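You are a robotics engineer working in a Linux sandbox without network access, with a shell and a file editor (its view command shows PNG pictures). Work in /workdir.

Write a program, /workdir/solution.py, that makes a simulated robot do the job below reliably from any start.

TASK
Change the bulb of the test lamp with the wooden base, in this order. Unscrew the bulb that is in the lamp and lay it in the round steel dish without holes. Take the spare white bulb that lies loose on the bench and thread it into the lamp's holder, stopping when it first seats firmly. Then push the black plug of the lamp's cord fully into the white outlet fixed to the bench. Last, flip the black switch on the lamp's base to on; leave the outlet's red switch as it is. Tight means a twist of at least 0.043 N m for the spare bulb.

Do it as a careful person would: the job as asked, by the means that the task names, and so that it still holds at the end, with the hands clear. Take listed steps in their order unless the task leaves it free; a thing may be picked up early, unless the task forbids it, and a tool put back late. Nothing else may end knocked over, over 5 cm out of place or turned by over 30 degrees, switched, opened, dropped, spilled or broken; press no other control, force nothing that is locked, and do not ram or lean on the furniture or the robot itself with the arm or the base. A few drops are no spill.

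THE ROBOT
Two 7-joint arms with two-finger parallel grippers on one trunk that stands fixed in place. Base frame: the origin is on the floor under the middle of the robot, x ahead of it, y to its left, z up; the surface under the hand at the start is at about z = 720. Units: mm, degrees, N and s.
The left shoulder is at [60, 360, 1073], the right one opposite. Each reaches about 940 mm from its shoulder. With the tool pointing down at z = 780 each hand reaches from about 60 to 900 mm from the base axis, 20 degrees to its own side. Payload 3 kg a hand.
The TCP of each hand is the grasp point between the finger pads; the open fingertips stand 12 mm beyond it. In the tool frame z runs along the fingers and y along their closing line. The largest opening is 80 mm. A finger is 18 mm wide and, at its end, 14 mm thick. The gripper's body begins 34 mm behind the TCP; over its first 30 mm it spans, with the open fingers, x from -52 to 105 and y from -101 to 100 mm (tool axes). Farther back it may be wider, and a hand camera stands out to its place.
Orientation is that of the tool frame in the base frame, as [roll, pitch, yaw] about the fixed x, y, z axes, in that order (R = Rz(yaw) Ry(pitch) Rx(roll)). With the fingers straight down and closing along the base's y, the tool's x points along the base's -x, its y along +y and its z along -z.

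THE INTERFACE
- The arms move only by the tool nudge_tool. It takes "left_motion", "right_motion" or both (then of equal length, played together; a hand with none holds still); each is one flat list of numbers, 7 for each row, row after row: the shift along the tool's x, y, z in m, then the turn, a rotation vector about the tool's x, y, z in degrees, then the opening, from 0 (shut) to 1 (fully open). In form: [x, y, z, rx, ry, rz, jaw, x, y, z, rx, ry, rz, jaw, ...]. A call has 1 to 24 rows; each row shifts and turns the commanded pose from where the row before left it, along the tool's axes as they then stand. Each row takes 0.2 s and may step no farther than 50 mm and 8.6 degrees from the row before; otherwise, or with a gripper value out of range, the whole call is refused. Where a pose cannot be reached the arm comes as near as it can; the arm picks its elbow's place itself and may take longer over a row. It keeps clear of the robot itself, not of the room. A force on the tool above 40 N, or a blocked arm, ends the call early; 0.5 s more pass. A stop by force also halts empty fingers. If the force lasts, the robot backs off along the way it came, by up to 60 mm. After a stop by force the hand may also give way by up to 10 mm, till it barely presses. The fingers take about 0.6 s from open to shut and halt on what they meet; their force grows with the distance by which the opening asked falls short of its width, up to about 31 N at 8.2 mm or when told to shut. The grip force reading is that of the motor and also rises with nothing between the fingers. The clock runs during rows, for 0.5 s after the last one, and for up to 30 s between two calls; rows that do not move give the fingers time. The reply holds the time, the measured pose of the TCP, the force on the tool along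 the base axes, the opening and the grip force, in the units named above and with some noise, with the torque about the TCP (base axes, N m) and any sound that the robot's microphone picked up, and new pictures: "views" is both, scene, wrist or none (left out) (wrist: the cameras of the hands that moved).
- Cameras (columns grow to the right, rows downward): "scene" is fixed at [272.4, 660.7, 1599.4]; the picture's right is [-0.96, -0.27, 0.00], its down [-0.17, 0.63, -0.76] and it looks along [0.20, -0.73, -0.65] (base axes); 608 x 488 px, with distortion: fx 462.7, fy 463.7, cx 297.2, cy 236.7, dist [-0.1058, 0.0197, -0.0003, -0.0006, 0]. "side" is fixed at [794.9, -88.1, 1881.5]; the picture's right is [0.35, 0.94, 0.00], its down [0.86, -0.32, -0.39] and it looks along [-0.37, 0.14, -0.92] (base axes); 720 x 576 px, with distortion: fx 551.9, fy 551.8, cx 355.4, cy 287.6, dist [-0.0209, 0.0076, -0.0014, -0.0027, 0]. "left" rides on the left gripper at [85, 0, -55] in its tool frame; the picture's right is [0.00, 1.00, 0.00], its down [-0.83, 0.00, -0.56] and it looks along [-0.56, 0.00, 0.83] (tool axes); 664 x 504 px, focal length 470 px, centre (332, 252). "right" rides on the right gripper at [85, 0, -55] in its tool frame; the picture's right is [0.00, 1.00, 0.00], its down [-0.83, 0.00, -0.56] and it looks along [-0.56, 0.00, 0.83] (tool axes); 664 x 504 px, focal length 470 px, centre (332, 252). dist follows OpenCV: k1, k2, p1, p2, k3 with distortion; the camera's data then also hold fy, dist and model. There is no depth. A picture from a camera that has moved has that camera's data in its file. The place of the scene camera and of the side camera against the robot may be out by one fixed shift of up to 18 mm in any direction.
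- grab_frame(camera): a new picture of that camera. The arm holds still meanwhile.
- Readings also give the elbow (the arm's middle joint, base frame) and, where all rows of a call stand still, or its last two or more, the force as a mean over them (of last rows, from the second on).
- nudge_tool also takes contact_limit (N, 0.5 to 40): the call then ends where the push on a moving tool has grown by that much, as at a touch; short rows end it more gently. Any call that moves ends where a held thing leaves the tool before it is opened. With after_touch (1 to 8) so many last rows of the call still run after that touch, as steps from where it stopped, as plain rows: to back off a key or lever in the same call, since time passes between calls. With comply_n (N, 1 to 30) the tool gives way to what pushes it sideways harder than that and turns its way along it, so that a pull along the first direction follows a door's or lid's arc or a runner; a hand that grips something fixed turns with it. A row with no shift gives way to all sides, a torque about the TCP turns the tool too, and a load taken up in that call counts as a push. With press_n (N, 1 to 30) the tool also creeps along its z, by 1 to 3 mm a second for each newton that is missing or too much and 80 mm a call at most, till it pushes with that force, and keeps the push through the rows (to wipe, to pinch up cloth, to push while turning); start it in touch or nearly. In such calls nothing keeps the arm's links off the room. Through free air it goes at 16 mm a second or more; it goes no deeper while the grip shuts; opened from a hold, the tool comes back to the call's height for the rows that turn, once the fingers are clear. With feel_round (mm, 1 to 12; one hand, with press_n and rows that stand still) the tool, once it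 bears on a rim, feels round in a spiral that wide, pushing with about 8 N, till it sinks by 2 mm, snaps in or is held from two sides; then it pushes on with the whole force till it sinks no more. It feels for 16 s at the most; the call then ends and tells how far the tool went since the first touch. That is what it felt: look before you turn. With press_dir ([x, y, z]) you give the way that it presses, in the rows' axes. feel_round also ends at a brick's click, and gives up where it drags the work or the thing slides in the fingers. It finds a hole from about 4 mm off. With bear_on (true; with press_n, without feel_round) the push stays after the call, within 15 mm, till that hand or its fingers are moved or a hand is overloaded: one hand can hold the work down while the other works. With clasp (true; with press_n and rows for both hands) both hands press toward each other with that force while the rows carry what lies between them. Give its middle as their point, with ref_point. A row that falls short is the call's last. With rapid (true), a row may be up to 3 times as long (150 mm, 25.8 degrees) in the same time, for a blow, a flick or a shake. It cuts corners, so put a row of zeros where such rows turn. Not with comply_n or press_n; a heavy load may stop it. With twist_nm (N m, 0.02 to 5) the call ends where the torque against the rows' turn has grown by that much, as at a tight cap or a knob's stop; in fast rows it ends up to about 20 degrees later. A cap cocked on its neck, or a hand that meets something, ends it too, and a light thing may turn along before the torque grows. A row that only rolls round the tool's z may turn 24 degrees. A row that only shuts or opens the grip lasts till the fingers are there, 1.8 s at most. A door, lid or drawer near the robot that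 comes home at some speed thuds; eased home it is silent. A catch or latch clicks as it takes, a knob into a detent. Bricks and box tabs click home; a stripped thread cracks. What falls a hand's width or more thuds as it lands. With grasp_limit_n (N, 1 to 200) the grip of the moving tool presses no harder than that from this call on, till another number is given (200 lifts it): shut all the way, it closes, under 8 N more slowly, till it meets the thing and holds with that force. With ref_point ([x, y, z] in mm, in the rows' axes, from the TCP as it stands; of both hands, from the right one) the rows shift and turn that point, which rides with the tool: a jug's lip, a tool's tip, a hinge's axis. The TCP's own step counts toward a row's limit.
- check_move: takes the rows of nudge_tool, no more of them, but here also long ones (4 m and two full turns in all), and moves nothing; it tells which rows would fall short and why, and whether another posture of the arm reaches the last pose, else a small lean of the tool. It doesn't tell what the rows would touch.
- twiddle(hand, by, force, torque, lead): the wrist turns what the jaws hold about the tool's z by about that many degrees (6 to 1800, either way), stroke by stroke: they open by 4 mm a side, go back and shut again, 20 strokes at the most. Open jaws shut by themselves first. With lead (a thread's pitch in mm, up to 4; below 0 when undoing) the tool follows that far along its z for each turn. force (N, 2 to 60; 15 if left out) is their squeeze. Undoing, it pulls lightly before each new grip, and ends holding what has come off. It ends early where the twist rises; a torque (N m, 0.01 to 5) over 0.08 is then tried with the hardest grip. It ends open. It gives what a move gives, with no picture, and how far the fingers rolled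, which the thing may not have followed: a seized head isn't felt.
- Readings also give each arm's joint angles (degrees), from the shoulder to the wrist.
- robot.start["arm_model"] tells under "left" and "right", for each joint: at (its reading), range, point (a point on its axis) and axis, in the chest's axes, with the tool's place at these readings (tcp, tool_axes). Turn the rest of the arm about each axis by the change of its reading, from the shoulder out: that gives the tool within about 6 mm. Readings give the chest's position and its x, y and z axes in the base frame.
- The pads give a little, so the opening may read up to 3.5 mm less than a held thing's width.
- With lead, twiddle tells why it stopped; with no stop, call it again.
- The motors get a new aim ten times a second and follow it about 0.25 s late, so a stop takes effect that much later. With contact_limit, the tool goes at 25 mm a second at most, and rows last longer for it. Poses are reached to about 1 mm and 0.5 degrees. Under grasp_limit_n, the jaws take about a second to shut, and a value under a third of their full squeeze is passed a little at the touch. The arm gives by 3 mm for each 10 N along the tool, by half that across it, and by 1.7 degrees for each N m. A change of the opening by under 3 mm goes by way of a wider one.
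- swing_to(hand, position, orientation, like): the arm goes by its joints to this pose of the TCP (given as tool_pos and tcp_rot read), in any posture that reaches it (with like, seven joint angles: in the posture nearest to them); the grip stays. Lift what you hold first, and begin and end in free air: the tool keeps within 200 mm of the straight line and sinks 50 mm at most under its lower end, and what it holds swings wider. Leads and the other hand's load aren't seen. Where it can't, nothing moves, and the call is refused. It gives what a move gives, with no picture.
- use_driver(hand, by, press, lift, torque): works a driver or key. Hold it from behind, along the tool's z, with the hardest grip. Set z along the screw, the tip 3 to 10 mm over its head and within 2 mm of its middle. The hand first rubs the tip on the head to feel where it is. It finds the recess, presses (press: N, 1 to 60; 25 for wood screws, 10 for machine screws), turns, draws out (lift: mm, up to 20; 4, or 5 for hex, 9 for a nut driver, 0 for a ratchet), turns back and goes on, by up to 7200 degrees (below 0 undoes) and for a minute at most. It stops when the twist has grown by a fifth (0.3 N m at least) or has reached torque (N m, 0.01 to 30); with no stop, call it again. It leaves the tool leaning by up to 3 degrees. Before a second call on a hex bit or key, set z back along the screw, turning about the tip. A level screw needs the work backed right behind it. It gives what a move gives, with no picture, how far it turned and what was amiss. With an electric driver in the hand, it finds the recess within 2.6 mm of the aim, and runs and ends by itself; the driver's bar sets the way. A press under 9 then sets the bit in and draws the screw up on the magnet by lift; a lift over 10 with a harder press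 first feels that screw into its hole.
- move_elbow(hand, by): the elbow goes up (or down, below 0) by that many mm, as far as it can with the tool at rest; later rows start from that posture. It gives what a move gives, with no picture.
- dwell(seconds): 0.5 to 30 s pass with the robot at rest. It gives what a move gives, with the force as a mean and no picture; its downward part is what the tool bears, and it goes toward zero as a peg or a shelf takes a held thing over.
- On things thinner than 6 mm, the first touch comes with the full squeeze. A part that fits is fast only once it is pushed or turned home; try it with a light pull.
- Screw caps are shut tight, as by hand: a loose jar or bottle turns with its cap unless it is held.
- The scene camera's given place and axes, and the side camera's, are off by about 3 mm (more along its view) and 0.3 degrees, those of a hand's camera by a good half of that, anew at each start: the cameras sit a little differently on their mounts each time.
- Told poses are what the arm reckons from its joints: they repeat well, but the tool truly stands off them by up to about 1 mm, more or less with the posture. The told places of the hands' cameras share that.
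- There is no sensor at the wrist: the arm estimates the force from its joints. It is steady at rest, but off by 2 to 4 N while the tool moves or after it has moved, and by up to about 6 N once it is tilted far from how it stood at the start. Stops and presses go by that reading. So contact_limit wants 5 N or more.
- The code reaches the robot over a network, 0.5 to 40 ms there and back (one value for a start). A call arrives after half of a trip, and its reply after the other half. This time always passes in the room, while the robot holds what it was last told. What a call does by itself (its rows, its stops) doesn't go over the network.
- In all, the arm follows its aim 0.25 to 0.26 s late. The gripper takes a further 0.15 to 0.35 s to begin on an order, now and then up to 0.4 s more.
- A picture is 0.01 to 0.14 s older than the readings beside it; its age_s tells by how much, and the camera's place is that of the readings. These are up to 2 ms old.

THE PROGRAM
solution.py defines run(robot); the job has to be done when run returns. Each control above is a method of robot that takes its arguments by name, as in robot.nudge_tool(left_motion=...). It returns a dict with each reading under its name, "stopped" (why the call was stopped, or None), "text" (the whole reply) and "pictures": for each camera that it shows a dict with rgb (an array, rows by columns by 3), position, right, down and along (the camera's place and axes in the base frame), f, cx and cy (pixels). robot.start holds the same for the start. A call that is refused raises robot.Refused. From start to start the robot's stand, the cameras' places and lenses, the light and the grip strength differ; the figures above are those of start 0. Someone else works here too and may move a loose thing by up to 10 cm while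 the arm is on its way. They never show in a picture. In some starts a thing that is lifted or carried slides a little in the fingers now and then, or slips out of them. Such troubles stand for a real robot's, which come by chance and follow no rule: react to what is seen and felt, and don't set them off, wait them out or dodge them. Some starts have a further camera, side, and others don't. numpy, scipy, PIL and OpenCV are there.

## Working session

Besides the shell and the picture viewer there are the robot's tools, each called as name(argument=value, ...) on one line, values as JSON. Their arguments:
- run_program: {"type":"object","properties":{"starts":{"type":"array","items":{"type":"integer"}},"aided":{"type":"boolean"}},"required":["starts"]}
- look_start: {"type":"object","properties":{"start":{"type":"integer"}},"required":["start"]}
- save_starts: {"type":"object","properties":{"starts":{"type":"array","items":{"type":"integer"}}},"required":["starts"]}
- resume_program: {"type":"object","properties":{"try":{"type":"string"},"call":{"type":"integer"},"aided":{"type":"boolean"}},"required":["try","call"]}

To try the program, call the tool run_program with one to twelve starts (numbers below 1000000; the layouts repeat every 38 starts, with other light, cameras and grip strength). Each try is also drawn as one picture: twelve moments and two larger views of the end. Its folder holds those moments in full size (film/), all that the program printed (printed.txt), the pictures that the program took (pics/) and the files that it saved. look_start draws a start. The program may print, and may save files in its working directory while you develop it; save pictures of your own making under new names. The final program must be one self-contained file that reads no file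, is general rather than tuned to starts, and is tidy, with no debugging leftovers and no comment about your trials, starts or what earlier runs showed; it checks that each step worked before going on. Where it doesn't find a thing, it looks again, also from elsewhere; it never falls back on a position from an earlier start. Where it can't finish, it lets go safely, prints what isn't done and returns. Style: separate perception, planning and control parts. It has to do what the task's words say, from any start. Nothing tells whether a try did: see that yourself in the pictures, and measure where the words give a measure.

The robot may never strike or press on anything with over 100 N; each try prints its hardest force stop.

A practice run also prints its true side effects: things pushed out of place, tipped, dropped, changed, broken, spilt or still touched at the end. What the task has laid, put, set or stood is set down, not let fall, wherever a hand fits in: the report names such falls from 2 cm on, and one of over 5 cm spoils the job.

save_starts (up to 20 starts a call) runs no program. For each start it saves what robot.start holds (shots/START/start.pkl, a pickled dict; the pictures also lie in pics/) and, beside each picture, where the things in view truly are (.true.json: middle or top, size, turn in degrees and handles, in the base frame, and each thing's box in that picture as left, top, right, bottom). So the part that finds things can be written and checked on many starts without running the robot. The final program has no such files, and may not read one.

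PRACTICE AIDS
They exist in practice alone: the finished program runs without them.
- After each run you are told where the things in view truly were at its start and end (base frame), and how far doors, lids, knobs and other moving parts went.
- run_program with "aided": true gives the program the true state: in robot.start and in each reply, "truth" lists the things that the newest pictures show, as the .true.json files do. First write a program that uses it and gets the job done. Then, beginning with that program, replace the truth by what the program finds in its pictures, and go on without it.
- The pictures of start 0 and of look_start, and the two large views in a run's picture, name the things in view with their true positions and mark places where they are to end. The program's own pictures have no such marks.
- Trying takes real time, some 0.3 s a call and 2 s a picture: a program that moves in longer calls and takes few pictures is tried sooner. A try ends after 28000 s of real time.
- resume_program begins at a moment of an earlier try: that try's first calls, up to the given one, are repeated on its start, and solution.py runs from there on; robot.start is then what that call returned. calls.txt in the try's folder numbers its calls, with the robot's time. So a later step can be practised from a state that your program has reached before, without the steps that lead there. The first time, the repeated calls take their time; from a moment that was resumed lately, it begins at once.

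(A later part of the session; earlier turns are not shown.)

```bash
cd /workdir/runs/015_start0 && cut -c1-190 log.txt | head -230
```

```text
   0.0 c0 >> survey
   2.4 c1     mv move  [429.3, -226.2, 1368.0] [179.9, -0.1, 180.0] F [-0.8, -0.4, -0.3] g 80.0  
   2.4 c1 >> look_round spare bulb
   5.1 c2     mv move  [509.5, -100.2, 1231.0] [179.8, -29.9, -179.7] F [0.4, -0.3, -0.8] g 80.0  
   5.1 c3       TRUE test lamp [695.0, -130.0, 751.0] -90.0 0
   5.1 c3       TRUE lamp bulb [700.0, -130.0, 812.0] -90.0 0
   5.1 c3       TRUE parts dish [480.0, 190.0, 734.0] -90.0 None
   5.1 c3       TRUE black lamp plug [535.0, -59.0, 727.0] -150.0 90
   5.1 c3       TRUE lamp switch [656.0, -130.0, 755.0] -12.0 None
   5.1 c3    recognise v1 lamp ()  -> P[ 699.2 -130.6  719.6] h-0.1 t0.0
   5.1 c3    recognise v1 outlet ()  -> P[619.3  49.  720. ] h0.1 t0.0
   5.1 c3    recognise v1 dish ()  -> P[479.7 187.5 721.2] h0.0 t0.1
   5.1 c3    recognise v1 plug ()  -> P[529.8 -50.7 727.6] h120.3 t0.0
   5.1 c3    recognise v1 spare bulb ()  -> P[340.6 -51.  789.6] h-0.0 t0.0
   5.1 c3 >> home_in lamp _
  12.1 c4     mv move  [699.3, -131.4, 893.8] [179.7, -0.1, -45.3] F [-1.3, 0.2, 1.2] g 80.0  
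  12.1 c5       TRUE spare bulb [340.0, -50.0, 769.0] -90.0 0
  12.1 c5    follow v2 (_, _, _)  -> P[ 699.2 -131.7  718.6] h-0.1 t0.0
  12.1 c5 >> home_in lamp _
  15.2 c6     mv move  [699.0, -131.3, 895.1] [179.8, 0.2, -130.2] F [-0.1, 0.7, 1.9] g 80.0  
  15.2 c7    follow v3 (_, _, _)  -> P[ 700.6 -131.5  718.6] h-0.0 t0.0
  15.2 c7 >> home_in lamp _
  18.2 c8     mv move  [700.4, -131.5, 895.5] [-179.9, 0.2, 145.1] F [1.1, -1.7, -0.1] g 80.0  
  18.2 c9    follow v4 (_, _, _)  -> P[ 699.8 -132.6  718.3] h0.0 t0.1
  18.2 c9    follow_lamp v2 None 0.00  -> P[ 699.2 -131.7  718.5] h-0.0 t0.1
  18.2 c9    follow_lamp v3 None 0.00  -> P[ 700.6 -131.5  718.6] h0.0 t0.1
  18.2 c9    follow_lamp v4 None 0.00  -> P[ 699.8 -132.6  718.3] h0.0 t0.1
  18.2 c9    calibrate (v2, v3, v4) ([ 699.2 -131.7  718.5], [ 700.6 -131.5  718.6], [ 699.8 -132.6  718.3])  -> True
  18.2 c9 >> remove_old_bulb
  18.2 c9 >> check_holder old bulb
  18.2 c9 >> home_in lamp _
  21.1 c10     mv move  [700.4, -132.6, 895.8] [179.9, 0.0, -134.6] F [0.3, 0.1, 0.2] g 80.0  
  21.1 c11    follow v5 (_, _, _)  -> P[ 699.4 -131.6  720. ] h-0.2 t0.1
  21.1 c11    bulb_in_holder v5  -> P[ 699.5 -131.7  831.7] h-0.0 t0.1
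  21.1 c11 >> unscrew
  21.1 c11 >> grip_in_holder old bulb -35.00
  24.0 c12     mv move  [699.3, -131.9, 895.4] [179.9, -0.1, 144.7] F [-1.4, 0.1, 0.0] g 80.0  
  29.3 c13     mv touch {'contact_limit': 8} [699.4, -131.4, 847.7] [179.9, -0.1, 144.7] F [0.0, 0.1, -0.1] g 80.0  
  31.4 c14     mv touch {'contact_limit': 8} [699.3, -131.5, 831.5] [180.0, -0.1, 144.7] F [0.5, 1.6, 0.6] g 80.0  
  31.4 c15    follow_lamp v6 None 0.00  -> P[ 699.9 -132.   719.9] h-0.1 t0.1
  31.4 c15    bulb_in_holder v6  -> P[ 700.2 -132.2  831.6] h-0.0 t0.1
  32.3 c16     mv move  [699.4, -132.5, 832.5] [180.0, -0.1, 144.7] F [0.1, 1.6, 0.0] g 80.0  
  32.3 c17    follow_lamp v7 None 0.00  -> P[ 700.2 -132.3  719.8] h-0.1 t0.1
  32.3 c17    bulb_in_holder v7  -> P[ 700.4 -132.3  831.5] h-0.0 t0.0
  34.2 c18     mv close {'grasp_limit_n': 18} [699.6, -132.4, 832.6] [-179.9, -0.1, 144.9] F [1.4, 0.3, 2.5] g 58.6  
  34.2 c19       TRUE test lamp [694.0, -131.0, 751.0] -90.0 0
  34.2 c19       TRUE lamp bulb [699.0, -131.0, 812.0] -90.0 0
  34.2 c19       TRUE lamp switch [656.0, -131.0, 755.0] -12.0 None
  34.2 c19    follow_lamp v8 None 15  -> P[ 699.7 -133.4  719.9] h-0.6 t0.1
  36.0 c20     mv roll {'press_n': 8} [699.7, -132.3, 832.7] [-179.9, 0.0, 159.9] F [-1.2, -0.3, 8.4] g 58.6  
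  36.0 c21       TRUE test lamp [695.0, -131.0, 751.0] -90.0 0
  36.0 c21       TRUE lamp bulb [700.0, -131.0, 812.0] -75.0 0
  36.0 c21    follow_lamp v9 None 15  -> P[ 699.6 -133.2  720.1] h-0.5 t0.1
  40.0 c22     mv roll {'press_n': 4} [699.9, -132.4, 834.8] [-179.9, -0.2, -5.1] F [-1.0, -1.0, 6.6] g 58.6  
  41.4 c23     mv open  [699.8, -132.4, 834.8] [-179.8, -0.2, -5.1] F [0.2, 0.7, 1.2] g 79.7  
  41.4 c23 >> grip_in_holder old bulb -35.00
  43.9 c24     mv roll  [699.7, -132.0, 833.8] [180.0, 0.2, 144.5] F [-0.4, -0.8, -0.1] g 79.7  
  43.9 c25       TRUE lamp bulb [700.0, -131.0, 814.0] 120.0 0
  43.9 c25    follow_lamp v10 None 0.00  -> P[ 699.8 -133.6  719.7] h-0.5 t0.1
  43.9 c25    bulb_in_holder v10  -> P[ 700.  -133.6  833.4] h0.0 t0.1
  44.8 c26     mv move  [699.8, -133.2, 834.3] [-179.9, 0.2, 145.1] F [-1.1, -0.9, 0.4] g 79.7  
  44.8 c27    follow_lamp v11 None 0.00  -> P[ 699.7 -133.2  720. ] h-0.5 t0.1
  44.8 c27    bulb_in_holder v11  -> P[ 700.  -133.3  833.6] h-0.0 t0.0
  46.8 c28     mv close {'grasp_limit_n': 18} [699.8, -133.1, 834.4] [-179.9, 0.2, 145.1] F [-0.8, -0.6, 0.4] g 58.3  
  46.8 c29       TRUE test lamp [694.0, -132.0, 751.0] -90.0 0
  46.8 c29       TRUE lamp bulb [699.0, -132.0, 814.0] 119.0 0
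  46.8 c29    follow_lamp v12 None 15  -> P[ 699.3 -133.7  720.1] h-0.5 t0.1
  48.6 c30     mv roll {'press_n': 8} [699.9, -133.0, 834.5] [-179.9, 0.4, 159.9] F [-1.9, -0.4, 9.6] g 58.0  
  48.6 c31       TRUE lamp bulb [699.0, -132.0, 814.0] 134.0 0
  48.6 c31    follow_lamp v13 None 15  -> P[ 699.2 -133.5  719.9] h-0.4 t0.1
  52.7 c32     mv roll {'press_n': 4} [699.4, -132.8, 836.8] [-180.0, -0.2, -4.9] F [-2.2, -1.8, 3.2] g 58.0  
  54.2 c33     mv open  [699.4, -132.7, 836.9] [-180.0, -0.2, -5.0] F [-0.3, -0.2, -0.4] g 80.0  
  54.2 c33 >> grip_in_holder old bulb -35.00
  56.8 c34     mv roll  [699.3, -133.3, 834.9] [180.0, 0.1, 144.7] F [-0.2, 0.6, -0.7] g 80.0  
  56.8 c35       TRUE lamp bulb [699.0, -132.0, 816.0] -31.0 0
  56.8 c35    follow_lamp v14 None 0.00  -> P[ 699.4 -133.4  719.8] h-0.1 t0.2
  56.8 c35    bulb_in_holder v14  -> P[ 699.8 -133.5  835.4] h-0.0 t0.1
  57.6 c36     mv move  [699.0, -132.4, 835.8] [-179.9, 0.1, 145.2] F [-0.1, -0.4, -1.4] g 80.0  
  57.6 c37    follow_lamp v15 None 0.00  -> P[ 699.4 -133.5  719.9] h-0.5 t0.2
  57.6 c37    bulb_in_holder v15  -> P[ 699.7 -133.6  835.5] h-0.0 t0.1
  58.5 c38     mv move  [698.6, -133.6, 836.7] [180.0, 0.1, 145.3] F [0.1, -0.1, -1.0] g 80.0  
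  58.5 c39    follow_lamp v16 None 0.00  -> P[ 699.4 -133.8  720.1] h-0.5 t0.2
  58.5 c39    bulb_in_holder v16  -> P[ 699.7 -133.9  835.8] h-0.0 t0.0
  60.4 c40     mv close {'grasp_limit_n': 18} [698.9, -133.6, 836.8] [-179.9, 0.1, 145.3] F [0.5, 0.2, -1.0] g 57.0  
  60.4 c41       TRUE test lamp [694.0, -133.0, 751.0] -91.0 0
  60.4 c41       TRUE lamp bulb [699.0, -133.0, 816.0] -31.0 0
  60.4 c41       TRUE lamp switch [655.0, -132.0, 755.0] -12.0 None
  60.4 c41    follow_lamp v17 None 15  -> P[ 698.6 -134.7  720.1] h-0.6 t0.2
  62.2 c42     mv roll {'press_n': 8} [699.1, -133.5, 836.9] [-179.9, 0.4, 160.0] F [-2.4, -2.1, 10.1] g 57.0  
  62.2 c43       TRUE lamp bulb [699.0, -133.0, 816.0] -16.0 0
  62.2 c43    follow_lamp v18 None 15  -> P[ 698.8 -134.5  720. ] h-0.5 t0.2
  66.2 c44     mv roll {'press_n': 4} [699.1, -133.7, 838.7] [180.0, -0.4, -4.6] F [1.6, 0.6, 4.3] g 56.7  
  67.8 c45     mv open  [699.1, -133.5, 838.7] [-180.0, -0.3, -4.7] F [0.9, 0.7, -0.8] g 79.7  
  67.8 c45 >> grip_in_holder old bulb -35.00
  70.3 c46     mv roll  [699.0, -133.8, 835.9] [-180.0, 0.2, 144.3] F [0.1, -0.9, -0.5] g 79.7  
  70.3 c47       TRUE test lamp [694.0, -132.0, 751.0] -90.0 0
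  70.3 c47       TRUE lamp bulb [699.0, -132.0, 817.0] 179.0 0
  70.3 c47    follow_lamp v19 None 0.00  -> P[ 699.1 -135.1  719.9] h-0.6 t0.2
  70.3 c47    bulb_in_holder v19  -> P[ 699.5 -134.8  837. ] h0.0 t0.0
  71.2 c48     mv move  [698.3, -134.1, 837.2] [180.0, 0.3, 144.9] F [-0.9, -0.4, -0.8] g 79.7  
  71.2 c49    follow_lamp v20 None 0.00  -> P[ 698.7 -134.5  719.9] h-0.6 t0.2
  71.2 c49    bulb_in_holder v20  -> P[ 699.2 -134.3  837. ] h0.0 t0.0
  73.2 c50     mv close {'grasp_limit_n': 18} [698.2, -134.1, 837.3] [-179.9, 0.2, 144.9] F [-0.1, -0.5, -1.5] g 56.4  
  73.2 c51       TRUE lamp bulb [698.0, -133.0, 818.0] 179.0 0
  73.2 c51    follow_lamp v21 None 15  -> P[ 698.7 -134.5  719.9] h-0.6 t0.2
  75.1 c52     mv roll {'press_n': 8} [698.4, -133.8, 837.2] [-179.9, 0.5, 159.7] F [-0.8, -0.6, 7.6] g 56.4  
  75.1 c53       TRUE lamp bulb [698.0, -133.0, 817.0] -166.0 0
  75.1 c53    follow_lamp v22 None 15  -> P[ 698.7 -134.3  719.9] h-0.6 t0.2
  77.1 c54     mv roll {'press_n': 4} [698.5, -133.8, 837.2] [-179.7, 0.3, -150.1] F [2.3, -0.9, 4.6] g 56.4  
  78.7 c55     mv open  [698.5, -133.7, 837.2] [-179.7, 0.2, -150.2] F [2.8, -0.6, -0.5] g 80.0  
  78.7 c55 >> lift_out_of_holder
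  79.8 c56     mv roll  [698.1, -134.7, 834.5] [-179.9, 0.3, 179.7] F [1.5, 0.5, 0.4] g 80.0  
  79.8 c57       TRUE lamp bulb [698.0, -133.0, 817.0] -116.0 0
  79.8 c57    follow_lamp v23 None 15  -> P[ 698.9 -134.4  720.2] h-0.5 t0.2
  79.8 c58     chk every row is in reach
  82.4 c59     mv move  [697.3, -135.3, 839.5] [179.8, 44.6, -179.8] F [2.1, -0.4, -1.8] g 80.0  
  82.4 c59 >> take old bulb (_, _, _) 18 57.50
  84.9 c60     mv close {'grasp_limit_n': 18} [697.0, -134.4, 839.2] [179.9, 44.7, -179.7] F [1.1, -1.8, -1.6] g 57.7  
  86.1 c61     mv move  [696.4, -134.6, 846.3] [179.8, 44.7, -179.8] F [0.6, -1.3, -3.1] g 57.7  
  86.1 c62       TRUE lamp bulb [698.0, -133.0, 825.0] -115.0 1
  86.1 c62    follow_lamp v24  -> P[ 697.8 -135.1  719.7] h-1.0 t0.2
  87.5 c63     mv move  [696.7, -133.9, 879.5] [179.7, 44.7, -179.8] F [1.7, -0.4, -3.6] g 57.7  
  87.5 c63 >> home_in dish _
  87.5 c64     chk every row is in reach
  90.8 c65     mv move  [499.0, 187.7, 833.1] [-179.7, -27.1, 179.9] F [0.6, -1.2, 0.0] g 57.0  
  90.8 c66       TRUE lamp bulb [478.0, 189.0, 824.0] -98.0 72
  90.8 c66    follow v25 (_, _, _)  -> P[481.1 188.5 720. ] h0.0 t0.0
  90.8 c67     chk every row is in reach
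  90.8 c67 >> set_down P[499.2 188.5 764.8] h180.0 t152.7
  92.3 c68     mv move  [499.2, 188.3, 787.0] [179.8, -27.3, 179.7] F [1.1, -1.5, 1.5] g 57.0  
  95.5 c69     mv touch {'contact_limit': 5} [499.2, 188.2, 766.8] [179.9, -27.3, -179.8] F [0.8, -0.5, 0.8] g 57.0 stopped in row 13 (right hand): the force on the tool changed by as mu 
  96.8 c70     mv touch {'contact_limit': 5} [499.9, 188.9, 766.4] [179.9, -27.3, -179.8] F [0.8, -0.1, 0.9] g 57.0 stopped in row 4 (right hand): the force on the tool changed by as muc 
  96.8 c70 >> release
  97.7 c71     mv open  [498.6, 188.4, 766.2] [179.9, -27.3, -179.8] F [0.5, -0.3, 1.0] g 71.0  
  99.2 c72     mv move  [522.1, 188.3, 811.2] [179.9, -27.3, -179.8] F [1.2, -1.0, -0.7] g 71.0  
 100.2 c73     mv open  [522.1, 188.3, 811.1] [179.9, -27.3, -179.8] F [1.1, -0.8, -0.6] g 80.0  
 100.2 c73 >> old_bulb_is_in_dish
 100.2 c73 >> home_in dish _
 100.2 c74     chk every row is in reach
 101.6 c75     mv move  [491.1, 190.0, 910.8] [-179.5, -25.2, 179.7] F [0.5, 0.4, 0.0] g 80.0  
 101.6 c76       TRUE lamp bulb [476.0, 193.0, 758.0] -97.0 76
 101.6 c76    follow v26 ()  -> P[481.2 188.5 720.1] h-0.0 t0.1
 101.6 c76    bulb_in_dish v26  -> P[496.1 192.6 762.5] h3.2 t75.8
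 101.6 c76 >> fit_spare_bulb
 101.6 c76 >> pick_up_spare
 101.6 c76 >> home_in spare bulb _
 101.6 c77     chk every row is in reach
 104.1 c78     mv move  [340.9, -51.5, 860.4] [179.8, 0.4, -134.8] F [1.3, 1.2, 0.5] g 80.0  
 104.1 c79    follow v27 ()  -> P[340.1 -51.4 789.2] h-0.0 t0.0
 104.1 c80     chk every row is in reach
 105.0 c81     mv move  [339.9, -50.2, 835.4] [-179.8, 0.0, -134.9] F [0.8, -0.2, 0.3] g 80.0  
 110.1 c82     mv touch {'contact_limit': 8} [340.3, -50.1, 788.8] [-179.9, -0.2, -135.2] F [0.1, 0.9, 0.6] g 80.0  
 110.1 c82 >> take spare bulb (_, _, _) 25 57.50
 111.9 c83     mv close {'grasp_limit_n': 25} [340.3, -50.1, 788.8] [180.0, -0.2, -135.2] F [0.3, 1.0, 0.8] g 57.7  
 113.0 c84     mv move  [339.7, -52.4, 805.2] [179.7, -0.1, -135.2] F [0.9, 0.3, 0.2] g 57.7  
 113.0 c85       TRUE spare bulb [339.0, -52.0, 786.0] -90.0 0
 113.0 c85    held_bulb v28  -> P[339.2 -53.1 805.6] h0.0 t0.1
 113.0 c85 >> put_into_holder
 113.0 c85 >> home_in lamp _
 115.9 c86     mv move  [698.9, -131.7, 883.4] [179.6, 0.2, -134.9] F [1.2, 0.0, -1.5] g 57.7  
 115.9 c87       TRUE spare bulb [699.0, -130.0, 864.0] -90.0 0
 115.9 c87    follow v29 (_, _, _)  -> P[ 698.2 -133.8  719.8] h-0.4 t0.1
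 115.9 c87 >> line_up_with_holder (0, 0)
 115.9 c88       TRUE spare bulb [699.0, -131.0, 864.0] -90.0 0
 115.9 c88    held_bulb v30  -> P[ 698.4 -132.5  883.1] h0.3 t0.3
 115.9 c88    follow_lamp v30 0.00  -> P[ 698.4 -134.6  719.6] h-0.5 t0.1
 117.6 c89     mv move  [699.4, -133.6, 863.2] [179.9, 0.0, -134.6] F [-0.2, 0.3, -0.3] g 57.4  
 117.6 c90       TRUE spare bulb [699.0, -133.0, 844.0] -92.0 0
 117.6 c90    held_bulb v31  -> P[ 698.9 -134.6  863.8] h0.6 t0.3
 117.6 c90    follow_lamp v31 0.00  -> P[ 698.6 -134.1  719.8] h-0.5 t0.1
 118.7 c91     mv move  [698.5, -133.0, 855.4] [179.7, -0.5, -134.6] F [1.3, 0.3, -0.3] g 57.4  
 118.7 c92       TRUE spare bulb [698.0, -132.0, 836.0] -92.0 0
 118.7 c92    held_bulb v32  -> P[ 697.8 -133.6  856.1] h0.6 t0.3
 118.7 c92    follow_lamp v32 0.00  -> P[ 698.4 -134.1  719.7] h-0.5 t0.1
 119.5 c93     mv move  [700.6, -133.5, 852.5] [179.7, -0.5, -134.6] F [0.3, 0.3, -0.6] g 57.4  
 119.5 c94       TRUE spare bulb [700.0, -133.0, 833.0] -92.0 0
 119.5 c94    held_bulb v33  -> P[ 699.9 -134.7  853.4] h0.6 t0.3
 119.5 c94    follow_lamp v33 0.00  -> P[ 698.6 -134.5  719.6] h-0.5 t0.1
 120.4 c95     mv move  [698.7, -132.7, 852.9] [179.7, -0.5, -134.6] F [0.4, 0.0, -0.1] g 57.4  
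 120.4 c96       TRUE spare bulb [698.0, -132.0, 834.0] -92.0 0
 120.4 c96    held_bulb v34  -> P[ 698.2 -133.6  853.7] h0.6 t0.3
 120.4 c96    follow_lamp v34 0.00  -> P[ 698.5 -134.1  720.3] h-0.5 t0.1
 121.2 c97     mv move  [700.0, -133.5, 853.6] [179.7, -0.5, -134.7] F [0.6, 0.1, -0.9] g 57.4  
 121.2 c98       TRUE spare bulb [699.0, -132.0, 834.0] -92.0 0
 121.2 c98    held_bulb v35  -> P[ 699.  -134.4  854.3] h0.6 t0.3
 121.2 c98    follow_lamp v35 0.00  -> P[ 697.8 -134.   719.4] h-0.6 t0.1
 122.1 c99     mv move  [699.0, -131.8, 852.0] [179.7, -0.5, -134.6] F [1.7, -0.3, -0.6] g 57.4  
 122.1 c100       TRUE spare bulb [699.0, -131.0, 833.0] -92.0 0
 122.1 c100    held_bulb v36  -> P[ 698.4 -132.8  852.9] h0.6 t0.3
 122.1 c100    follow_lamp v36 0.00  -> P[ 698.3 -134.3  720. ] h-0.5 t0.1
 122.9 c101     mv move  [699.3, -133.2, 853.4] [179.7, -0.5, -134.6] F [0.9, -0.2, -1.1] g 57.4  
 124.5 c102     mv touch {'contact_limit': 5} [699.5, -133.4, 844.9] [179.7, -0.5, -134.6] F [1.1, -0.5, 1.2] g 57.4  
 126.4 c103     mv touch {'contact_limit': 5} [698.9, -133.7, 836.5] [179.7, -0.4, -134.6] F [2.2, -0.1, 0.3] g 57.4 stopped in row 7 (right hand): the force on the tool changed by as muc 
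 127.5 c104     mv touch {'contact_limit': 5} [699.3, -133.7, 836.5] [179.7, -0.4, -134.6] F [2.8, -0.5, 0.6] g 57.4 stopped in row 2 (right hand): the force on the tool changed by as muc 
 127.5 c105       TRUE test lamp [694.0, -133.0, 751.0] -90.0 0
 127.5 c105       TRUE lamp switch [656.0, -132.0, 755.0] -12.0 None
 127.5 c105       TRUE spare bulb [699.0, -133.0, 817.0] -92.0 0
 127.5 c105    held_bulb v37  -> P[ 698.9 -134.5  837.3] h0.6 t0.1
 127.5 c105    follow_lamp v37 0.00  -> P[ 698.9 -134.4  720. ] h-0.3 t0.1
 128.8 c106     mv open  [699.3, -133.7, 836.5] [179.7, -0.4, -134.6] F [2.3, -0.2, 0.0] g 80.0  
 128.8 c106 >> screw_in
 128.8 c106 >> grip_in_holder spare bulb 155.00
 130.3 c107     mv roll  [698.6, -133.2, 836.4] [179.5, 0.1, -24.7] F [1.2, 1.0, 0.1] g 80.0  
 130.3 c108    follow_lamp v38 None 0.00  -> P[ 698.7 -135.2  719.9] h-0.5 t0.1
 130.3 c108    bulb_in_holder v38  -> P[ 698.7 -135.4  836.9] h-0.0 t0.1
 131.1 c109     mv move  [700.1, -133.3, 837.6] [179.5, 0.2, -25.3] F [0.2, -0.6, 0.0] g 80.0  
 131.1 c110    follow_lamp v39 None 0.00  -> P[ 698.7 -135.1  720.4] h-0.3 t0.1
 131.1 c110    bulb_in_holder v39  -> P[ 698.8 -135.3  837.5] h-0.0 t0.1
 132.0 c111     mv move  [700.1, -133.4, 838.6] [179.5, 0.2, -25.3] F [0.9, -1.0, -0.6] g 80.0  
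 132.0 c112    follow_lamp v40 None 0.00  -> P[ 698.4 -135.3  720.2] h-0.3 t0.1
 132.0 c112    bulb_in_holder v40  -> P[ 698.5 -135.5  837.3] h0.0 t0.1
 132.8 c113     mv move  [699.3, -132.4, 838.8] [179.5, 0.2, -25.3] F [2.0, -0.7, -0.5] g 80.0  
 132.8 c114    follow_lamp v41 None 0.00  -> P[ 699.2 -135.1  720.3] h-0.3 t0.1
 132.8 c114    bulb_in_holder v41  -> P[ 699.2 -135.4  837.3] h0.0 t0.1
 133.7 c115     mv move  [700.4, -133.1, 837.6] [179.5, 0.2, -25.3] F [2.0, 0.0, -1.0] g 80.0  
 135.4 c116     mv close {'grasp_limit_n': 18} [700.4, -133.2, 837.3] [179.5, 0.2, -25.3] F [2.4, 0.3, -0.8] g 57.4  
 136.1 c117     mv move  [700.5, -133.2, 837.3] [179.4, 0.2, -25.3] F [1.5, 0.1, 1.4] g 57.4  
 136.1 c118       TRUE test lamp [695.0, -132.0, 751.0] -90.0 0
 136.1 c118       TRUE spare bulb [700.0, -132.0, 817.0] -93.0 0
 136.1 c118    follow_lamp v42 None -15  -> P[ 699.3 -133.9  720.2] h-0.2 t0.1
 137.4 c119     mv roll  [700.4, -133.2, 837.1] [179.4, 0.4, -49.1] F [2.2, -1.3, 3.9] g 57.4  
 137.4 c120       TRUE spare bulb [700.0, -132.0, 817.0] -117.0 0
 137.4 c120    follow_lamp v43 None -24  -> P[ 699.3 -133.9  720.1] h0.0 t0.1
 138.6 c121     mv roll  [700.2, -133.3, 836.9] [179.3, 0.1, -73.1] F [1.1, -0.8, 1.9] g 57.4  
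 138.6 c122       TRUE spare bulb [700.0, -132.0, 817.0] -141.0 0
 138.6 c122    follow_lamp v44 None -24  -> P[ 699.1 -133.5  720. ] h0.1 t0.1
 139.9 c123     mv roll  [699.9, -133.3, 836.6] [179.2, -0.1, -97.3] F [0.2, -0.6, 1.8] g 57.4  
 139.9 c124       TRUE spare bulb [700.0, -132.0, 817.0] -165.0 0
 139.9 c124    follow_lamp v45 None -24  -> P[ 699.2 -133.8  719.9] h-0.1 t0.1
 141.2 c125     mv roll  [699.6, -133.3, 836.4] [179.3, -0.2, -121.3] F [1.0, -0.9, 3.0] g 57.0  
```

```bash
cd /workdir/runs/015_start0 && cut -c1-170 log.txt | sed -n '231,2000p' | grep -v "lamp switch" | sed -n '20,260p'
```

```text
 149.9 c137       TRUE test lamp [695.0, -133.0, 751.0] -90.0 0
 149.9 c137       TRUE spare bulb [700.0, -133.0, 815.0] 75.0 0
 149.9 c137    follow_lamp v51 None 0.00  -> P[ 699.6 -135.4  720.1] h0.4 t0.1
 149.9 c137    bulb_in_holder v51  -> P[ 699.7 -135.8  835.2] h-0.0 t0.1
 150.8 c138     mv move  [700.1, -133.5, 836.2] [179.7, 0.5, -25.1] F [0.9, -0.4, 0.3] g 80.0  
 150.8 c139    follow_lamp v52 None 0.00  -> P[ 699.3 -135.3  720.1] h0.4 t0.1
 150.8 c139    bulb_in_holder v52  -> P[ 699.4 -135.5  835.2] h-0.0 t0.1
 152.6 c140     mv close {'grasp_limit_n': 18} [699.9, -133.3, 836.2] [179.6, 0.4, -25.2] F [2.1, -2.8, 0.5] g 57.7  
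 153.4 c141     mv move  [700.0, -133.3, 836.1] [179.6, 0.4, -25.2] F [1.4, -1.8, 2.5] g 57.7  
 153.4 c142       TRUE test lamp [695.0, -132.0, 751.0] -89.0 0
 153.4 c142       TRUE spare bulb [700.0, -132.0, 815.0] 75.0 0
 153.4 c142    follow_lamp v53 None -15  -> P[ 699.5 -134.6  720.3] h0.7 t0.1
 154.7 c143     mv roll  [700.0, -133.2, 835.8] [179.7, 0.2, -49.2] F [0.4, 0.8, 3.9] g 57.7  
 154.7 c144       TRUE spare bulb [700.0, -132.0, 815.0] 51.0 0
 154.7 c144    follow_lamp v54 None -24  -> P[ 699.7 -134.1  720.1] h0.6 t0.1
 155.9 c145     mv roll  [700.3, -133.1, 835.6] [179.6, 0.2, -73.4] F [0.0, -0.8, 1.9] g 57.7  
 155.9 c146       TRUE spare bulb [700.0, -132.0, 815.0] 26.0 0
 155.9 c146    follow_lamp v55 None -24  -> P[ 699.5 -134.3  719.9] h0.5 t0.1
 157.2 c147     mv roll  [700.4, -133.0, 835.3] [179.6, 0.0, -97.0] F [1.2, -0.8, 3.5] g 57.7  
 157.2 c148       TRUE spare bulb [700.0, -132.0, 815.0] 3.0 0
 157.2 c148    follow_lamp v56 None -24  -> P[ 699.7 -134.   720.1] h0.8 t0.1
 158.4 c149     mv roll  [700.5, -133.0, 835.1] [179.6, -0.3, -121.2] F [1.0, -0.8, 2.4] g 57.7  
 158.4 c150       TRUE spare bulb [700.0, -132.0, 814.0] -21.0 0
 158.4 c150    follow_lamp v57 None -24  -> P[ 699.8 -133.7  719.9] h0.7 t0.1
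 159.7 c151     mv roll  [700.6, -133.1, 834.9] [179.6, -0.5, -145.4] F [-0.2, 1.2, 3.2] g 57.7  
 159.7 c152       TRUE spare bulb [700.0, -132.0, 814.0] -45.0 0
 159.7 c152    follow_lamp v58 None -24  -> P[ 699.9 -133.9  720. ] h0.7 t0.1
 160.9 c153     mv roll  [700.6, -133.1, 834.6] [179.8, -0.6, -169.4] F [2.1, -1.2, 2.4] g 57.7  
 160.9 c154       TRUE spare bulb [700.0, -132.0, 814.0] -69.0 0
 160.9 c154    follow_lamp v59 None -24  -> P[ 700.  -134.   720.1] h0.6 t0.1
 162.2 c155     mv roll  [700.5, -133.0, 834.3] [179.9, -0.5, 166.7] F [0.5, 0.9, 4.8] g 57.7  
 162.2 c156       TRUE spare bulb [700.0, -132.0, 814.0] -93.0 0
 162.2 c156    follow_lamp v60 None -24  -> P[ 700.2 -133.9  720.2] h0.6 t0.1
 163.4 c157     mv roll  [700.7, -132.9, 834.2] [-179.9, -0.4, 142.9] F [0.3, -0.5, 3.3] g 57.7  
 163.4 c158       TRUE spare bulb [700.0, -132.0, 814.0] -117.0 0
 163.4 c158    follow_lamp v61 None -24  -> P[ 700.3 -134.1  720.1] h1.0 t0.1
 164.6 c159     mv open  [700.6, -132.6, 832.5] [-179.5, 0.0, 142.9] F [0.7, 0.8, 0.1] g 79.7  
 164.6 c159 >> grip_in_holder spare bulb 155.00
 167.0 c160     mv roll  [700.2, -132.2, 832.7] [179.3, 0.4, -24.6] F [1.5, 1.4, 0.7] g 79.7  
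 167.0 c161    follow_lamp v62 None 0.00  -> P[ 699.4 -134.4  720. ] h0.8 t0.1
 167.0 c161    bulb_in_holder v62  -> P[ 699.3 -134.7  833.1] h-0.0 t0.1
 167.8 c162     mv move  [700.4, -132.5, 834.0] [179.5, 0.4, -25.1] F [2.2, 0.3, -0.9] g 79.7  
 167.8 c163    follow_lamp v63 None 0.00  -> P[ 699.6 -134.6  720. ] h0.9 t0.1
 167.8 c163    bulb_in_holder v63  -> None
Setback: the bulb is not in the holder.
 167.8 c163 >> let_go
 167.8 c163 >> release
 169.5 c164     mv move  [701.3, -133.0, 883.9] [179.5, 0.4, -25.1] F [0.8, 0.4, -1.1] g 79.7  
 169.5 c164 >> fit_spare_bulb
 169.5 c164 >> check_holder spare bulb
 169.5 c164 >> home_in lamp _
 173.4 c165     mv move  [699.9, -133.9, 895.3] [179.9, 0.1, -135.0] F [0.2, -0.7, -1.2] g 79.7  
 173.4 c166    follow v64 (_, _, _)  -> P[ 699.9 -133.9  720. ] h0.9 t0.1
 173.4 c166    bulb_in_holder v64  -> P[ 700.  -134.1  833.3] h-0.0 t0.1
 173.4 c166 >> screw_in
 173.4 c166 >> grip_in_holder spare bulb 155.00
 177.1 c167     mv move  [699.5, -134.1, 895.4] [179.9, 0.0, -24.9] F [1.0, 0.4, 0.2] g 79.7  
 182.4 c168     mv touch {'contact_limit': 8} [700.1, -134.2, 847.1] [179.9, 0.0, -25.1] F [2.4, -0.7, 0.7] g 79.7  
 184.4 c169     mv touch {'contact_limit': 8} [700.2, -134.4, 833.0] [179.9, 0.1, -25.1] F [0.2, -1.8, 0.3] g 79.7  
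 184.4 c170    follow_lamp v65 None 0.00  -> P[ 699.9 -134.6  720.1] h0.9 t0.1
 184.4 c170    bulb_in_holder v65  -> P[ 699.9 -134.8  833.3] h0.0 t0.1
 185.2 c171     mv move  [700.4, -131.8, 834.0] [179.9, 0.1, -25.1] F [0.3, -2.3, -0.6] g 79.7  
 185.2 c172    follow_lamp v66 None 0.00  -> P[ 699.8 -134.9  720.1] h0.9 t0.1
 185.2 c172    bulb_in_holder v66  -> P[ 699.8 -135.1  833.2] h0.0 t0.1
 186.1 c173     mv move  [700.6, -132.8, 833.9] [179.9, 0.0, -25.1] F [0.4, -1.5, 0.1] g 79.7  
 186.1 c174    follow_lamp v67 None 0.00  -> P[ 699.9 -134.6  720.1] h0.9 t0.1
 186.1 c174    bulb_in_holder v67  -> P[ 699.9 -134.8  833.2] h-0.0 t0.1
 188.1 c175     mv close {'grasp_limit_n': 18} [700.6, -133.2, 834.0] [-180.0, 0.0, -25.2] F [0.5, -2.4, -0.2] g 58.6  
 188.9 c176     mv move  [700.6, -133.2, 834.0] [-180.0, 0.0, -25.1] F [0.2, -2.3, 2.0] g 58.6  
 188.9 c177    follow_lamp v68 None -15  -> P[ 700.  -134.5  720.1] h1.0 t0.1
 190.1 c178     mv roll  [700.6, -133.2, 833.7] [180.0, 0.0, -49.3] F [-0.1, -1.2, 2.7] g 58.6  
 190.1 c179       TRUE spare bulb [700.0, -132.0, 813.0] -141.0 0
 190.1 c179    follow_lamp v69 None -24  -> P[ 700.  -134.4  720. ] h1.1 t0.1
 190.9 c180     mv roll  [700.6, -133.1, 833.6] [-180.0, 0.0, -57.2] F [0.2, -0.7, 3.1] g 58.6  
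 190.9 c181       TRUE spare bulb [700.0, -132.0, 813.0] -149.0 0
 190.9 c181    follow_lamp v70 None -8  -> P[ 700.  -134.4  720. ] h1.1 t0.1
 191.8 c182     mv roll  [700.6, -133.1, 833.5] [-180.0, 0.0, -65.3] F [0.6, -2.1, 2.8] g 58.6  
 191.8 c183       TRUE spare bulb [700.0, -132.0, 813.0] -157.0 0
 191.8 c183    follow_lamp v71 None -8  -> P[ 699.8 -134.2  720. ] h1.0 t0.1
 192.6 c184     mv roll  [700.7, -133.1, 833.4] [-180.0, 0.0, -73.2] F [1.7, -1.4, 3.9] g 58.6  
 192.6 c185       TRUE spare bulb [700.0, -132.0, 813.0] -165.0 0
 192.6 c185    follow_lamp v72 None -8  -> P[ 699.9 -134.3  720. ] h1.1 t0.1
 193.4 c186     mv roll  [700.7, -133.2, 833.3] [-180.0, 0.0, -81.1] F [0.7, -0.9, 2.8] g 58.6  
 193.4 c187       TRUE spare bulb [700.0, -132.0, 813.0] -173.0 0
 193.4 c187    follow_lamp v73 None -8  -> P[ 699.9 -134.3  720. ] h1.0 t0.1
 194.3 c188     mv roll  [700.7, -133.2, 833.2] [179.9, 0.0, -89.2] F [1.2, -1.2, 4.1] g 58.6  
 194.3 c189       TRUE spare bulb [700.0, -132.0, 813.0] 179.0 0
 194.3 c189    follow_lamp v74 None -8  -> P[ 700.1 -134.   720.1] h1.1 t0.1
 195.1 c190     mv roll  [700.7, -133.2, 833.1] [179.9, 0.0, -97.2] F [0.2, -1.8, 2.7] g 58.6  
 195.1 c191       TRUE spare bulb [700.0, -132.0, 813.0] 171.0 0
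 195.1 c191    follow_lamp v75 None -8  -> P[ 700.1 -134.3  719.9] h1.0 t0.1
 196.0 c192     mv roll  [700.7, -133.2, 833.0] [179.9, 0.0, -105.0] F [2.0, -1.7, 3.7] g 58.6  
 196.0 c193       TRUE test lamp [696.0, -132.0, 751.0] -89.0 0
 196.0 c193       TRUE spare bulb [700.0, -132.0, 813.0] 163.0 0
 196.0 c193    follow_lamp v76 None -8  -> P[ 700.1 -134.2  719.8] h1.1 t0.1
 196.8 c194     mv roll  [700.7, -133.2, 832.9] [179.9, 0.0, -113.2] F [2.0, -1.4, 3.7] g 58.6  
 196.8 c195       TRUE spare bulb [700.0, -132.0, 813.0] 155.0 0
 196.8 c195    follow_lamp v77 None -8  -> P[ 700.2 -134.1  719.9] h1.0 t0.1
 197.7 c196     mv roll  [700.7, -133.2, 832.9] [179.9, 0.0, -120.9] F [1.5, -1.4, 2.2] g 58.6  
 197.7 c197       TRUE spare bulb [700.0, -132.0, 813.0] 147.0 0
 197.7 c197    follow_lamp v78 None -8  -> P[ 700.2 -134.1  719.7] h1.0 t0.1
 198.5 c198     mv roll  [700.8, -133.3, 832.9] [179.9, 0.0, -129.3] F [1.3, -1.7, 2.2] g 58.6  
 198.5 c199       TRUE spare bulb [700.0, -132.0, 812.0] 139.0 0
 198.5 c199    follow_lamp v79 None -8  -> P[ 700.3 -133.9  720.1] h0.8 t0.1
 199.4 c200     mv roll  [700.8, -133.4, 832.9] [179.9, 0.1, -137.0] F [2.7, -2.7, 2.7] g 58.6  
 199.4 c201       TRUE spare bulb [700.0, -132.0, 812.0] 131.0 0
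 199.4 c201    follow_lamp v80 None -8  -> P[ 700.2 -134.   720. ] h1.0 t0.1
 200.2 c202     mv roll  [700.8, -133.4, 832.8] [179.9, 0.1, -145.4] F [1.2, -1.5, 4.0] g 58.6  
 200.2 c203       TRUE spare bulb [700.0, -132.0, 812.0] 122.0 0
 200.2 c203    follow_lamp v81 None -8  -> P[ 700.6 -133.9  719.9] h1.0 t0.1
 201.0 c204     mv roll  [700.8, -133.4, 832.7] [179.9, 0.1, -153.1] F [1.1, -0.7, 4.5] g 58.6  
 201.0 c205       TRUE spare bulb [701.0, -132.0, 812.0] 115.0 0
 201.0 c205    follow_lamp v82 None -8  -> P[ 700.3 -134.1  719.8] h1.0 t0.1
 201.9 c206     mv roll  [700.8, -133.4, 832.6] [179.9, 0.1, -161.1] F [0.3, -0.9, 3.6] g 58.6  
 201.9 c207       TRUE spare bulb [701.0, -132.0, 812.0] 107.0 0
 201.9 c207    follow_lamp v83 None -8  -> P[ 700.3 -134.   720. ] h0.7 t0.1
 202.7 c208     mv roll  [700.8, -133.4, 832.5] [179.9, 0.1, -169.2] F [1.2, -1.5, 4.5] g 58.6  
 202.7 c209       TRUE spare bulb [701.0, -132.0, 812.0] 99.0 0
 202.7 c209    follow_lamp v84 None -8  -> P[ 700.4 -133.9  719.9] h1.0 t0.1
 203.6 c210     mv roll  [700.8, -133.4, 832.4] [179.9, 0.1, -177.0] F [0.8, -0.1, 2.9] g 58.6  
 203.6 c211       TRUE spare bulb [701.0, -132.0, 812.0] 91.0 0
 203.6 c211    follow_lamp v85 None -8  -> P[ 700.3 -134.1  720. ] h0.8 t0.1
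 204.4 c212     mv roll  [701.0, -133.0, 832.3] [180.0, 0.1, 175.3] F [0.2, -1.0, 4.3] g 58.6  
 204.4 c213       TRUE test lamp [696.0, -132.0, 751.0] -95.0 0
 204.4 c213       TRUE spare bulb [701.0, -132.0, 812.0] 83.0 0
 204.4 c213    follow_lamp v86 None -8  -> P[ 700.4 -133.9  719.8] h-4.8 t0.1
 205.9 c214     mv roll {'press_n': 4} [701.0, -133.2, 832.2] [180.0, 0.1, 170.0] F [0.6, -0.3, 3.2] g 58.6  
 205.9 c215       TRUE test lamp [696.0, -131.0, 751.0] -100.0 0
 205.9 c215       TRUE spare bulb [701.0, -132.0, 812.0] 78.0 0
 205.9 c215    follow_lamp v87 None -5  -> P[ 700.7 -134.2  719.8] h-10.0 t0.1
 205.9 c215 >> release
 207.0 c216     mv open  [700.4, -132.5, 831.1] [180.0, 0.1, 169.9] F [1.2, -0.2, -0.2] g 72.5  
 208.6 c217     mv move  [700.1, -133.0, 881.6] [180.0, 0.2, 170.0] F [-0.9, -0.8, -0.4] g 72.5  
 209.5 c218     mv open  [700.1, -132.9, 881.5] [180.0, 0.2, 170.0] F [-1.0, -0.9, 0.0] g 79.7  
 209.5 c218 >> check_holder spare bulb
 209.5 c218 >> home_in lamp _
 212.0 c219     mv move  [701.1, -134.1, 895.3] [179.9, -0.2, -135.1] F [0.2, 0.3, 1.4] g 79.7  
 212.0 c220    follow v88 (_, _, _)  -> P[ 700.  -133.9  720. ] h-10.0 t0.1
 212.0 c220    bulb_in_holder v88  -> P[ 700.  -134.   831.7] h0.0 t0.1
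 212.0 c220 >> plug_in
 212.0 c220 >> pick_up_plug
 212.0 c220 >> home_in plug _
 212.0 c221     chk every row is in reach
 214.5 c222     mv move  [547.9, -49.6, 869.4] [179.9, -25.1, 179.8] F [0.1, 0.6, 0.6] g 79.7  
 214.5 c223    follow v89 ()  -> P[530.7 -51.6 727.1] h120.2 t0.0
 214.5 c224     chk every row is in reach
 214.5 c224 >> grasp_plug _
 216.6 c225     mv open  [547.6, -49.8, 869.3] [179.9, -25.1, 179.9] F [0.3, 0.5, 0.8] g 45.3  
 216.6 c225 >> home_in plug _
 218.9 c226     mv move  [539.2, -65.6, 806.0] [179.9, -44.7, 120.2] F [0.0, -1.2, -0.8] g 45.3  
 218.9 c227    follow v90 ()  -> P[531.4 -52.3 726.6] h120.8 t0.0
 220.1 c228     mv move  [539.5, -66.5, 762.5] [179.7, -45.2, 121.1] F [0.5, -1.3, 2.2] g 45.3  
 223.5 c229     mv touch {'contact_limit': 8} [540.1, -66.7, 736.9] [179.7, -45.2, 121.0] F [1.0, -2.1, 1.3] g 45.3  
 223.5 c229 >> take plug (_, _, _, _) 200 27.00
 225.1 c230     mv close {'grasp_limit_n': 200} [540.0, -66.3, 736.2] [-179.9, -45.3, 120.8] F [0.7, -2.5, 0.8] g 27.3  
 226.7 c231     mv move  [539.4, -66.4, 786.7] [-179.7, -44.8, 120.6] F [0.1, -1.1, -0.8] g 27.3  
 226.7 c231 >> insert_plug
 226.7 c232       TRUE black lamp plug [535.0, -59.0, 778.0] -150.0 90
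 226.7 c232    held_plug v91  -> P[530.8 -52.3 777.7] h119.9 t0.8
 226.7 c232 >> home_in outlet _
 226.7 c233     chk every row is in reach
 230.3 c234     mv move  [611.0, 49.6, 829.9] [-178.9, 44.3, -179.5] F [0.7, -2.9, -1.4] g 27.3  
 230.3 c235       TRUE black lamp plug [619.0, 51.0, 822.0] -90.0 1
 230.3 c235    follow v92 (_, _, _, _)  -> P[619.9  47.5 719.7] h-0.1 t0.0
 230.3 c235    held_plug v92  -> P[618.7  48.9 811.4] h-177.8 t89.0
 230.3 c236     chk every row is in reach
 231.8 c237     mv move  [611.6, 48.6, 802.8] [-178.7, 45.4, -179.4] F [-0.2, -1.0, -1.9] g 27.3  
 231.8 c238       TRUE black lamp plug [619.0, 50.0, 795.0] -90.0 0
 231.8 c238    held_plug v93  -> P[619.3  47.6 784.4] h-91.7 t90.0
 231.8 c239     chk every row is in reach
 232.9 c240     mv move  [611.6, 48.0, 797.1] [-178.7, 45.4, -179.5] F [-1.4, -2.6, -1.1] g 27.3  
 232.9 c241       TRUE black lamp plug [619.0, 49.0, 789.0] -90.0 0
 232.9 c241    held_plug v94  -> P[619.6  46.6 778.9] h-167.8 t89.7
 232.9 c242     chk every row is in reach
 233.8 c243     mv move  [612.3, 48.7, 793.8] [-178.7, 45.4, -179.4] F [-0.4, -1.5, -0.9] g 27.3  
 233.8 c244       TRUE black lamp plug [620.0, 50.0, 786.0] -90.0 0
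 233.8 c244    held_plug v95  -> P[620.4  47.7 775.5] h-60.7 t90.0
 233.8 c245     chk every row is in reach
 234.7 c246     mv move  [611.3, 48.4, 794.1] [-178.7, 45.4, -179.4] F [-0.2, -1.2, -1.4] g 27.3  
 234.7 c247       TRUE black lamp plug [619.0, 50.0, 786.0] -90.0 0
 234.7 c247    held_plug v96  -> P[619.3  47.6 775.6] h-167.8 t89.7
 234.7 c248     chk every row is in reach
 235.5 c249     mv move  [612.3, 48.6, 793.6] [-178.7, 45.3, -179.4] F [-0.5, -1.4, -1.2] g 27.3  
 235.5 c250       TRUE black lamp plug [620.0, 50.0, 786.0] -90.0 0
 235.5 c250    held_plug v97  -> P[620.2  47.7 775.3] h-5.6 t90.4
 235.5 c251     chk every row is in reach
 236.4 c252     mv move  [612.2, 48.7, 793.7] [-178.7, 45.3, -179.4] F [-0.3, -1.5, -1.4] g 27.3  
 238.1 c253     mv touch {'contact_limit': 10} [612.1, 49.2, 784.6] [-178.7, 45.4, -179.4] F [-1.3, -1.8, 3.7] g 27.3  
 239.9 c254     mv touch {'contact_limit': 12} [611.9, 49.0, 777.6] [-178.9, 45.7, -179.5] F [1.1, -1.1, 11.1] g 27.3  
 242.4 c255     mv press_down {'press_n': 28} [611.9, 48.9, 773.2] [-179.3, 45.9, 180.0] F [-2.6, -4.4, 27.6] g 27.3  ['heard: snap']
 243.2 c256     mv move  [611.8, 49.0, 773.1] [-179.2, 46.0, -179.8] F [-2.5, -3.2, 27.5] g 27.3  
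 243.2 c256 >> release
 244.7 c257     mv open  [612.8, 48.9, 772.8] [-179.2, 46.0, -179.7] F [-0.1, 0.2, -1.0] g 41.2  
 246.4 c258     mv move  [576.3, 49.3, 795.6] [-178.7, 45.4, -179.4] F [0.0, -1.4, -0.8] g 41.2  
 247.8 c259     mv open  [576.4, 48.8, 795.5] [-178.6, 45.4, -179.4] F [0.5, -1.3, -0.8] g 80.0  
 247.8 c259 >> measure_plug_gap
 247.8 c259 >> home_in outlet _
 248.9 c260     mv move  [584.9, 47.8, 825.4] [180.0, 35.2, 179.7] F [2.0, 0.0, -1.5] g 80.0  
 248.9 c261       TRUE black lamp plug [620.0, 50.0, 766.0] -90.0 0
 248.9 c261    follow v98 ()  -> P[620.   47.6 720.2] h-0.1 t0.0
 248.9 c261    plug_gap v98  -> 0.04
 248.9 c261 >> switch_on
 248.9 c261 >> home_in lamp _
 248.9 c262     chk every row is in reach
 250.9 c263     mv move  [605.0, -165.0, 823.4] [179.7, 39.8, 170.3] F [0.2, -1.0, -0.7] g 80.0  
 250.9 c264    follow v99 (_, _, _)  -> P[ 700.4 -134.6  719.3] h-10.0 t0.2
 250.9 c264    globe_brightness v99  -> 0.53
 250.9 c265     chk every row is in reach
 252.6 c266     mv move  [640.7, -171.4, 787.0] [-179.5, 40.0, 170.1] F [0.5, -0.7, -0.1] g 80.0  
 252.6 c267     chk every row is in reach
 255.0 c268     mv touch {'contact_limit': 8} [655.3, -174.6, 778.3] [179.9, 40.2, 169.7] F [1.3, 0.3, -0.2] g 80.0  
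 255.0 c269     chk every row is in reach
 257.1 c270     mv touch {'contact_limit': 9} [655.5, -173.2, 771.1] [179.3, 40.4, 169.2] F [1.9, -2.0, 2.3] g 80.0 stopped in row 7 (right hand): the force on the tool c
 257.1 c271     chk every row is in reach
 257.1 c272     chk every row is in reach
 259.3 c273     mv move  [605.8, -166.7, 822.8] [-179.5, 39.7, 170.6] F [0.4, -1.2, -0.9] g 80.0  
 259.3 c274       TRUE spare bulb [700.0, -132.0, 812.0] 78.0 0
 259.3 c274    globe_brightness v100  -> 0.91
 261.0 c275     mv move  [566.3, -167.0, 972.4] [-179.5, 39.6, 170.7] F [0.4, -0.8, -1.5] g 80.0  
Done: the old bulb lies in the dish, and the lamp is lit.
t=261 pics=100 calls=275 offset [ 0.2  0.3 -1.7]
```

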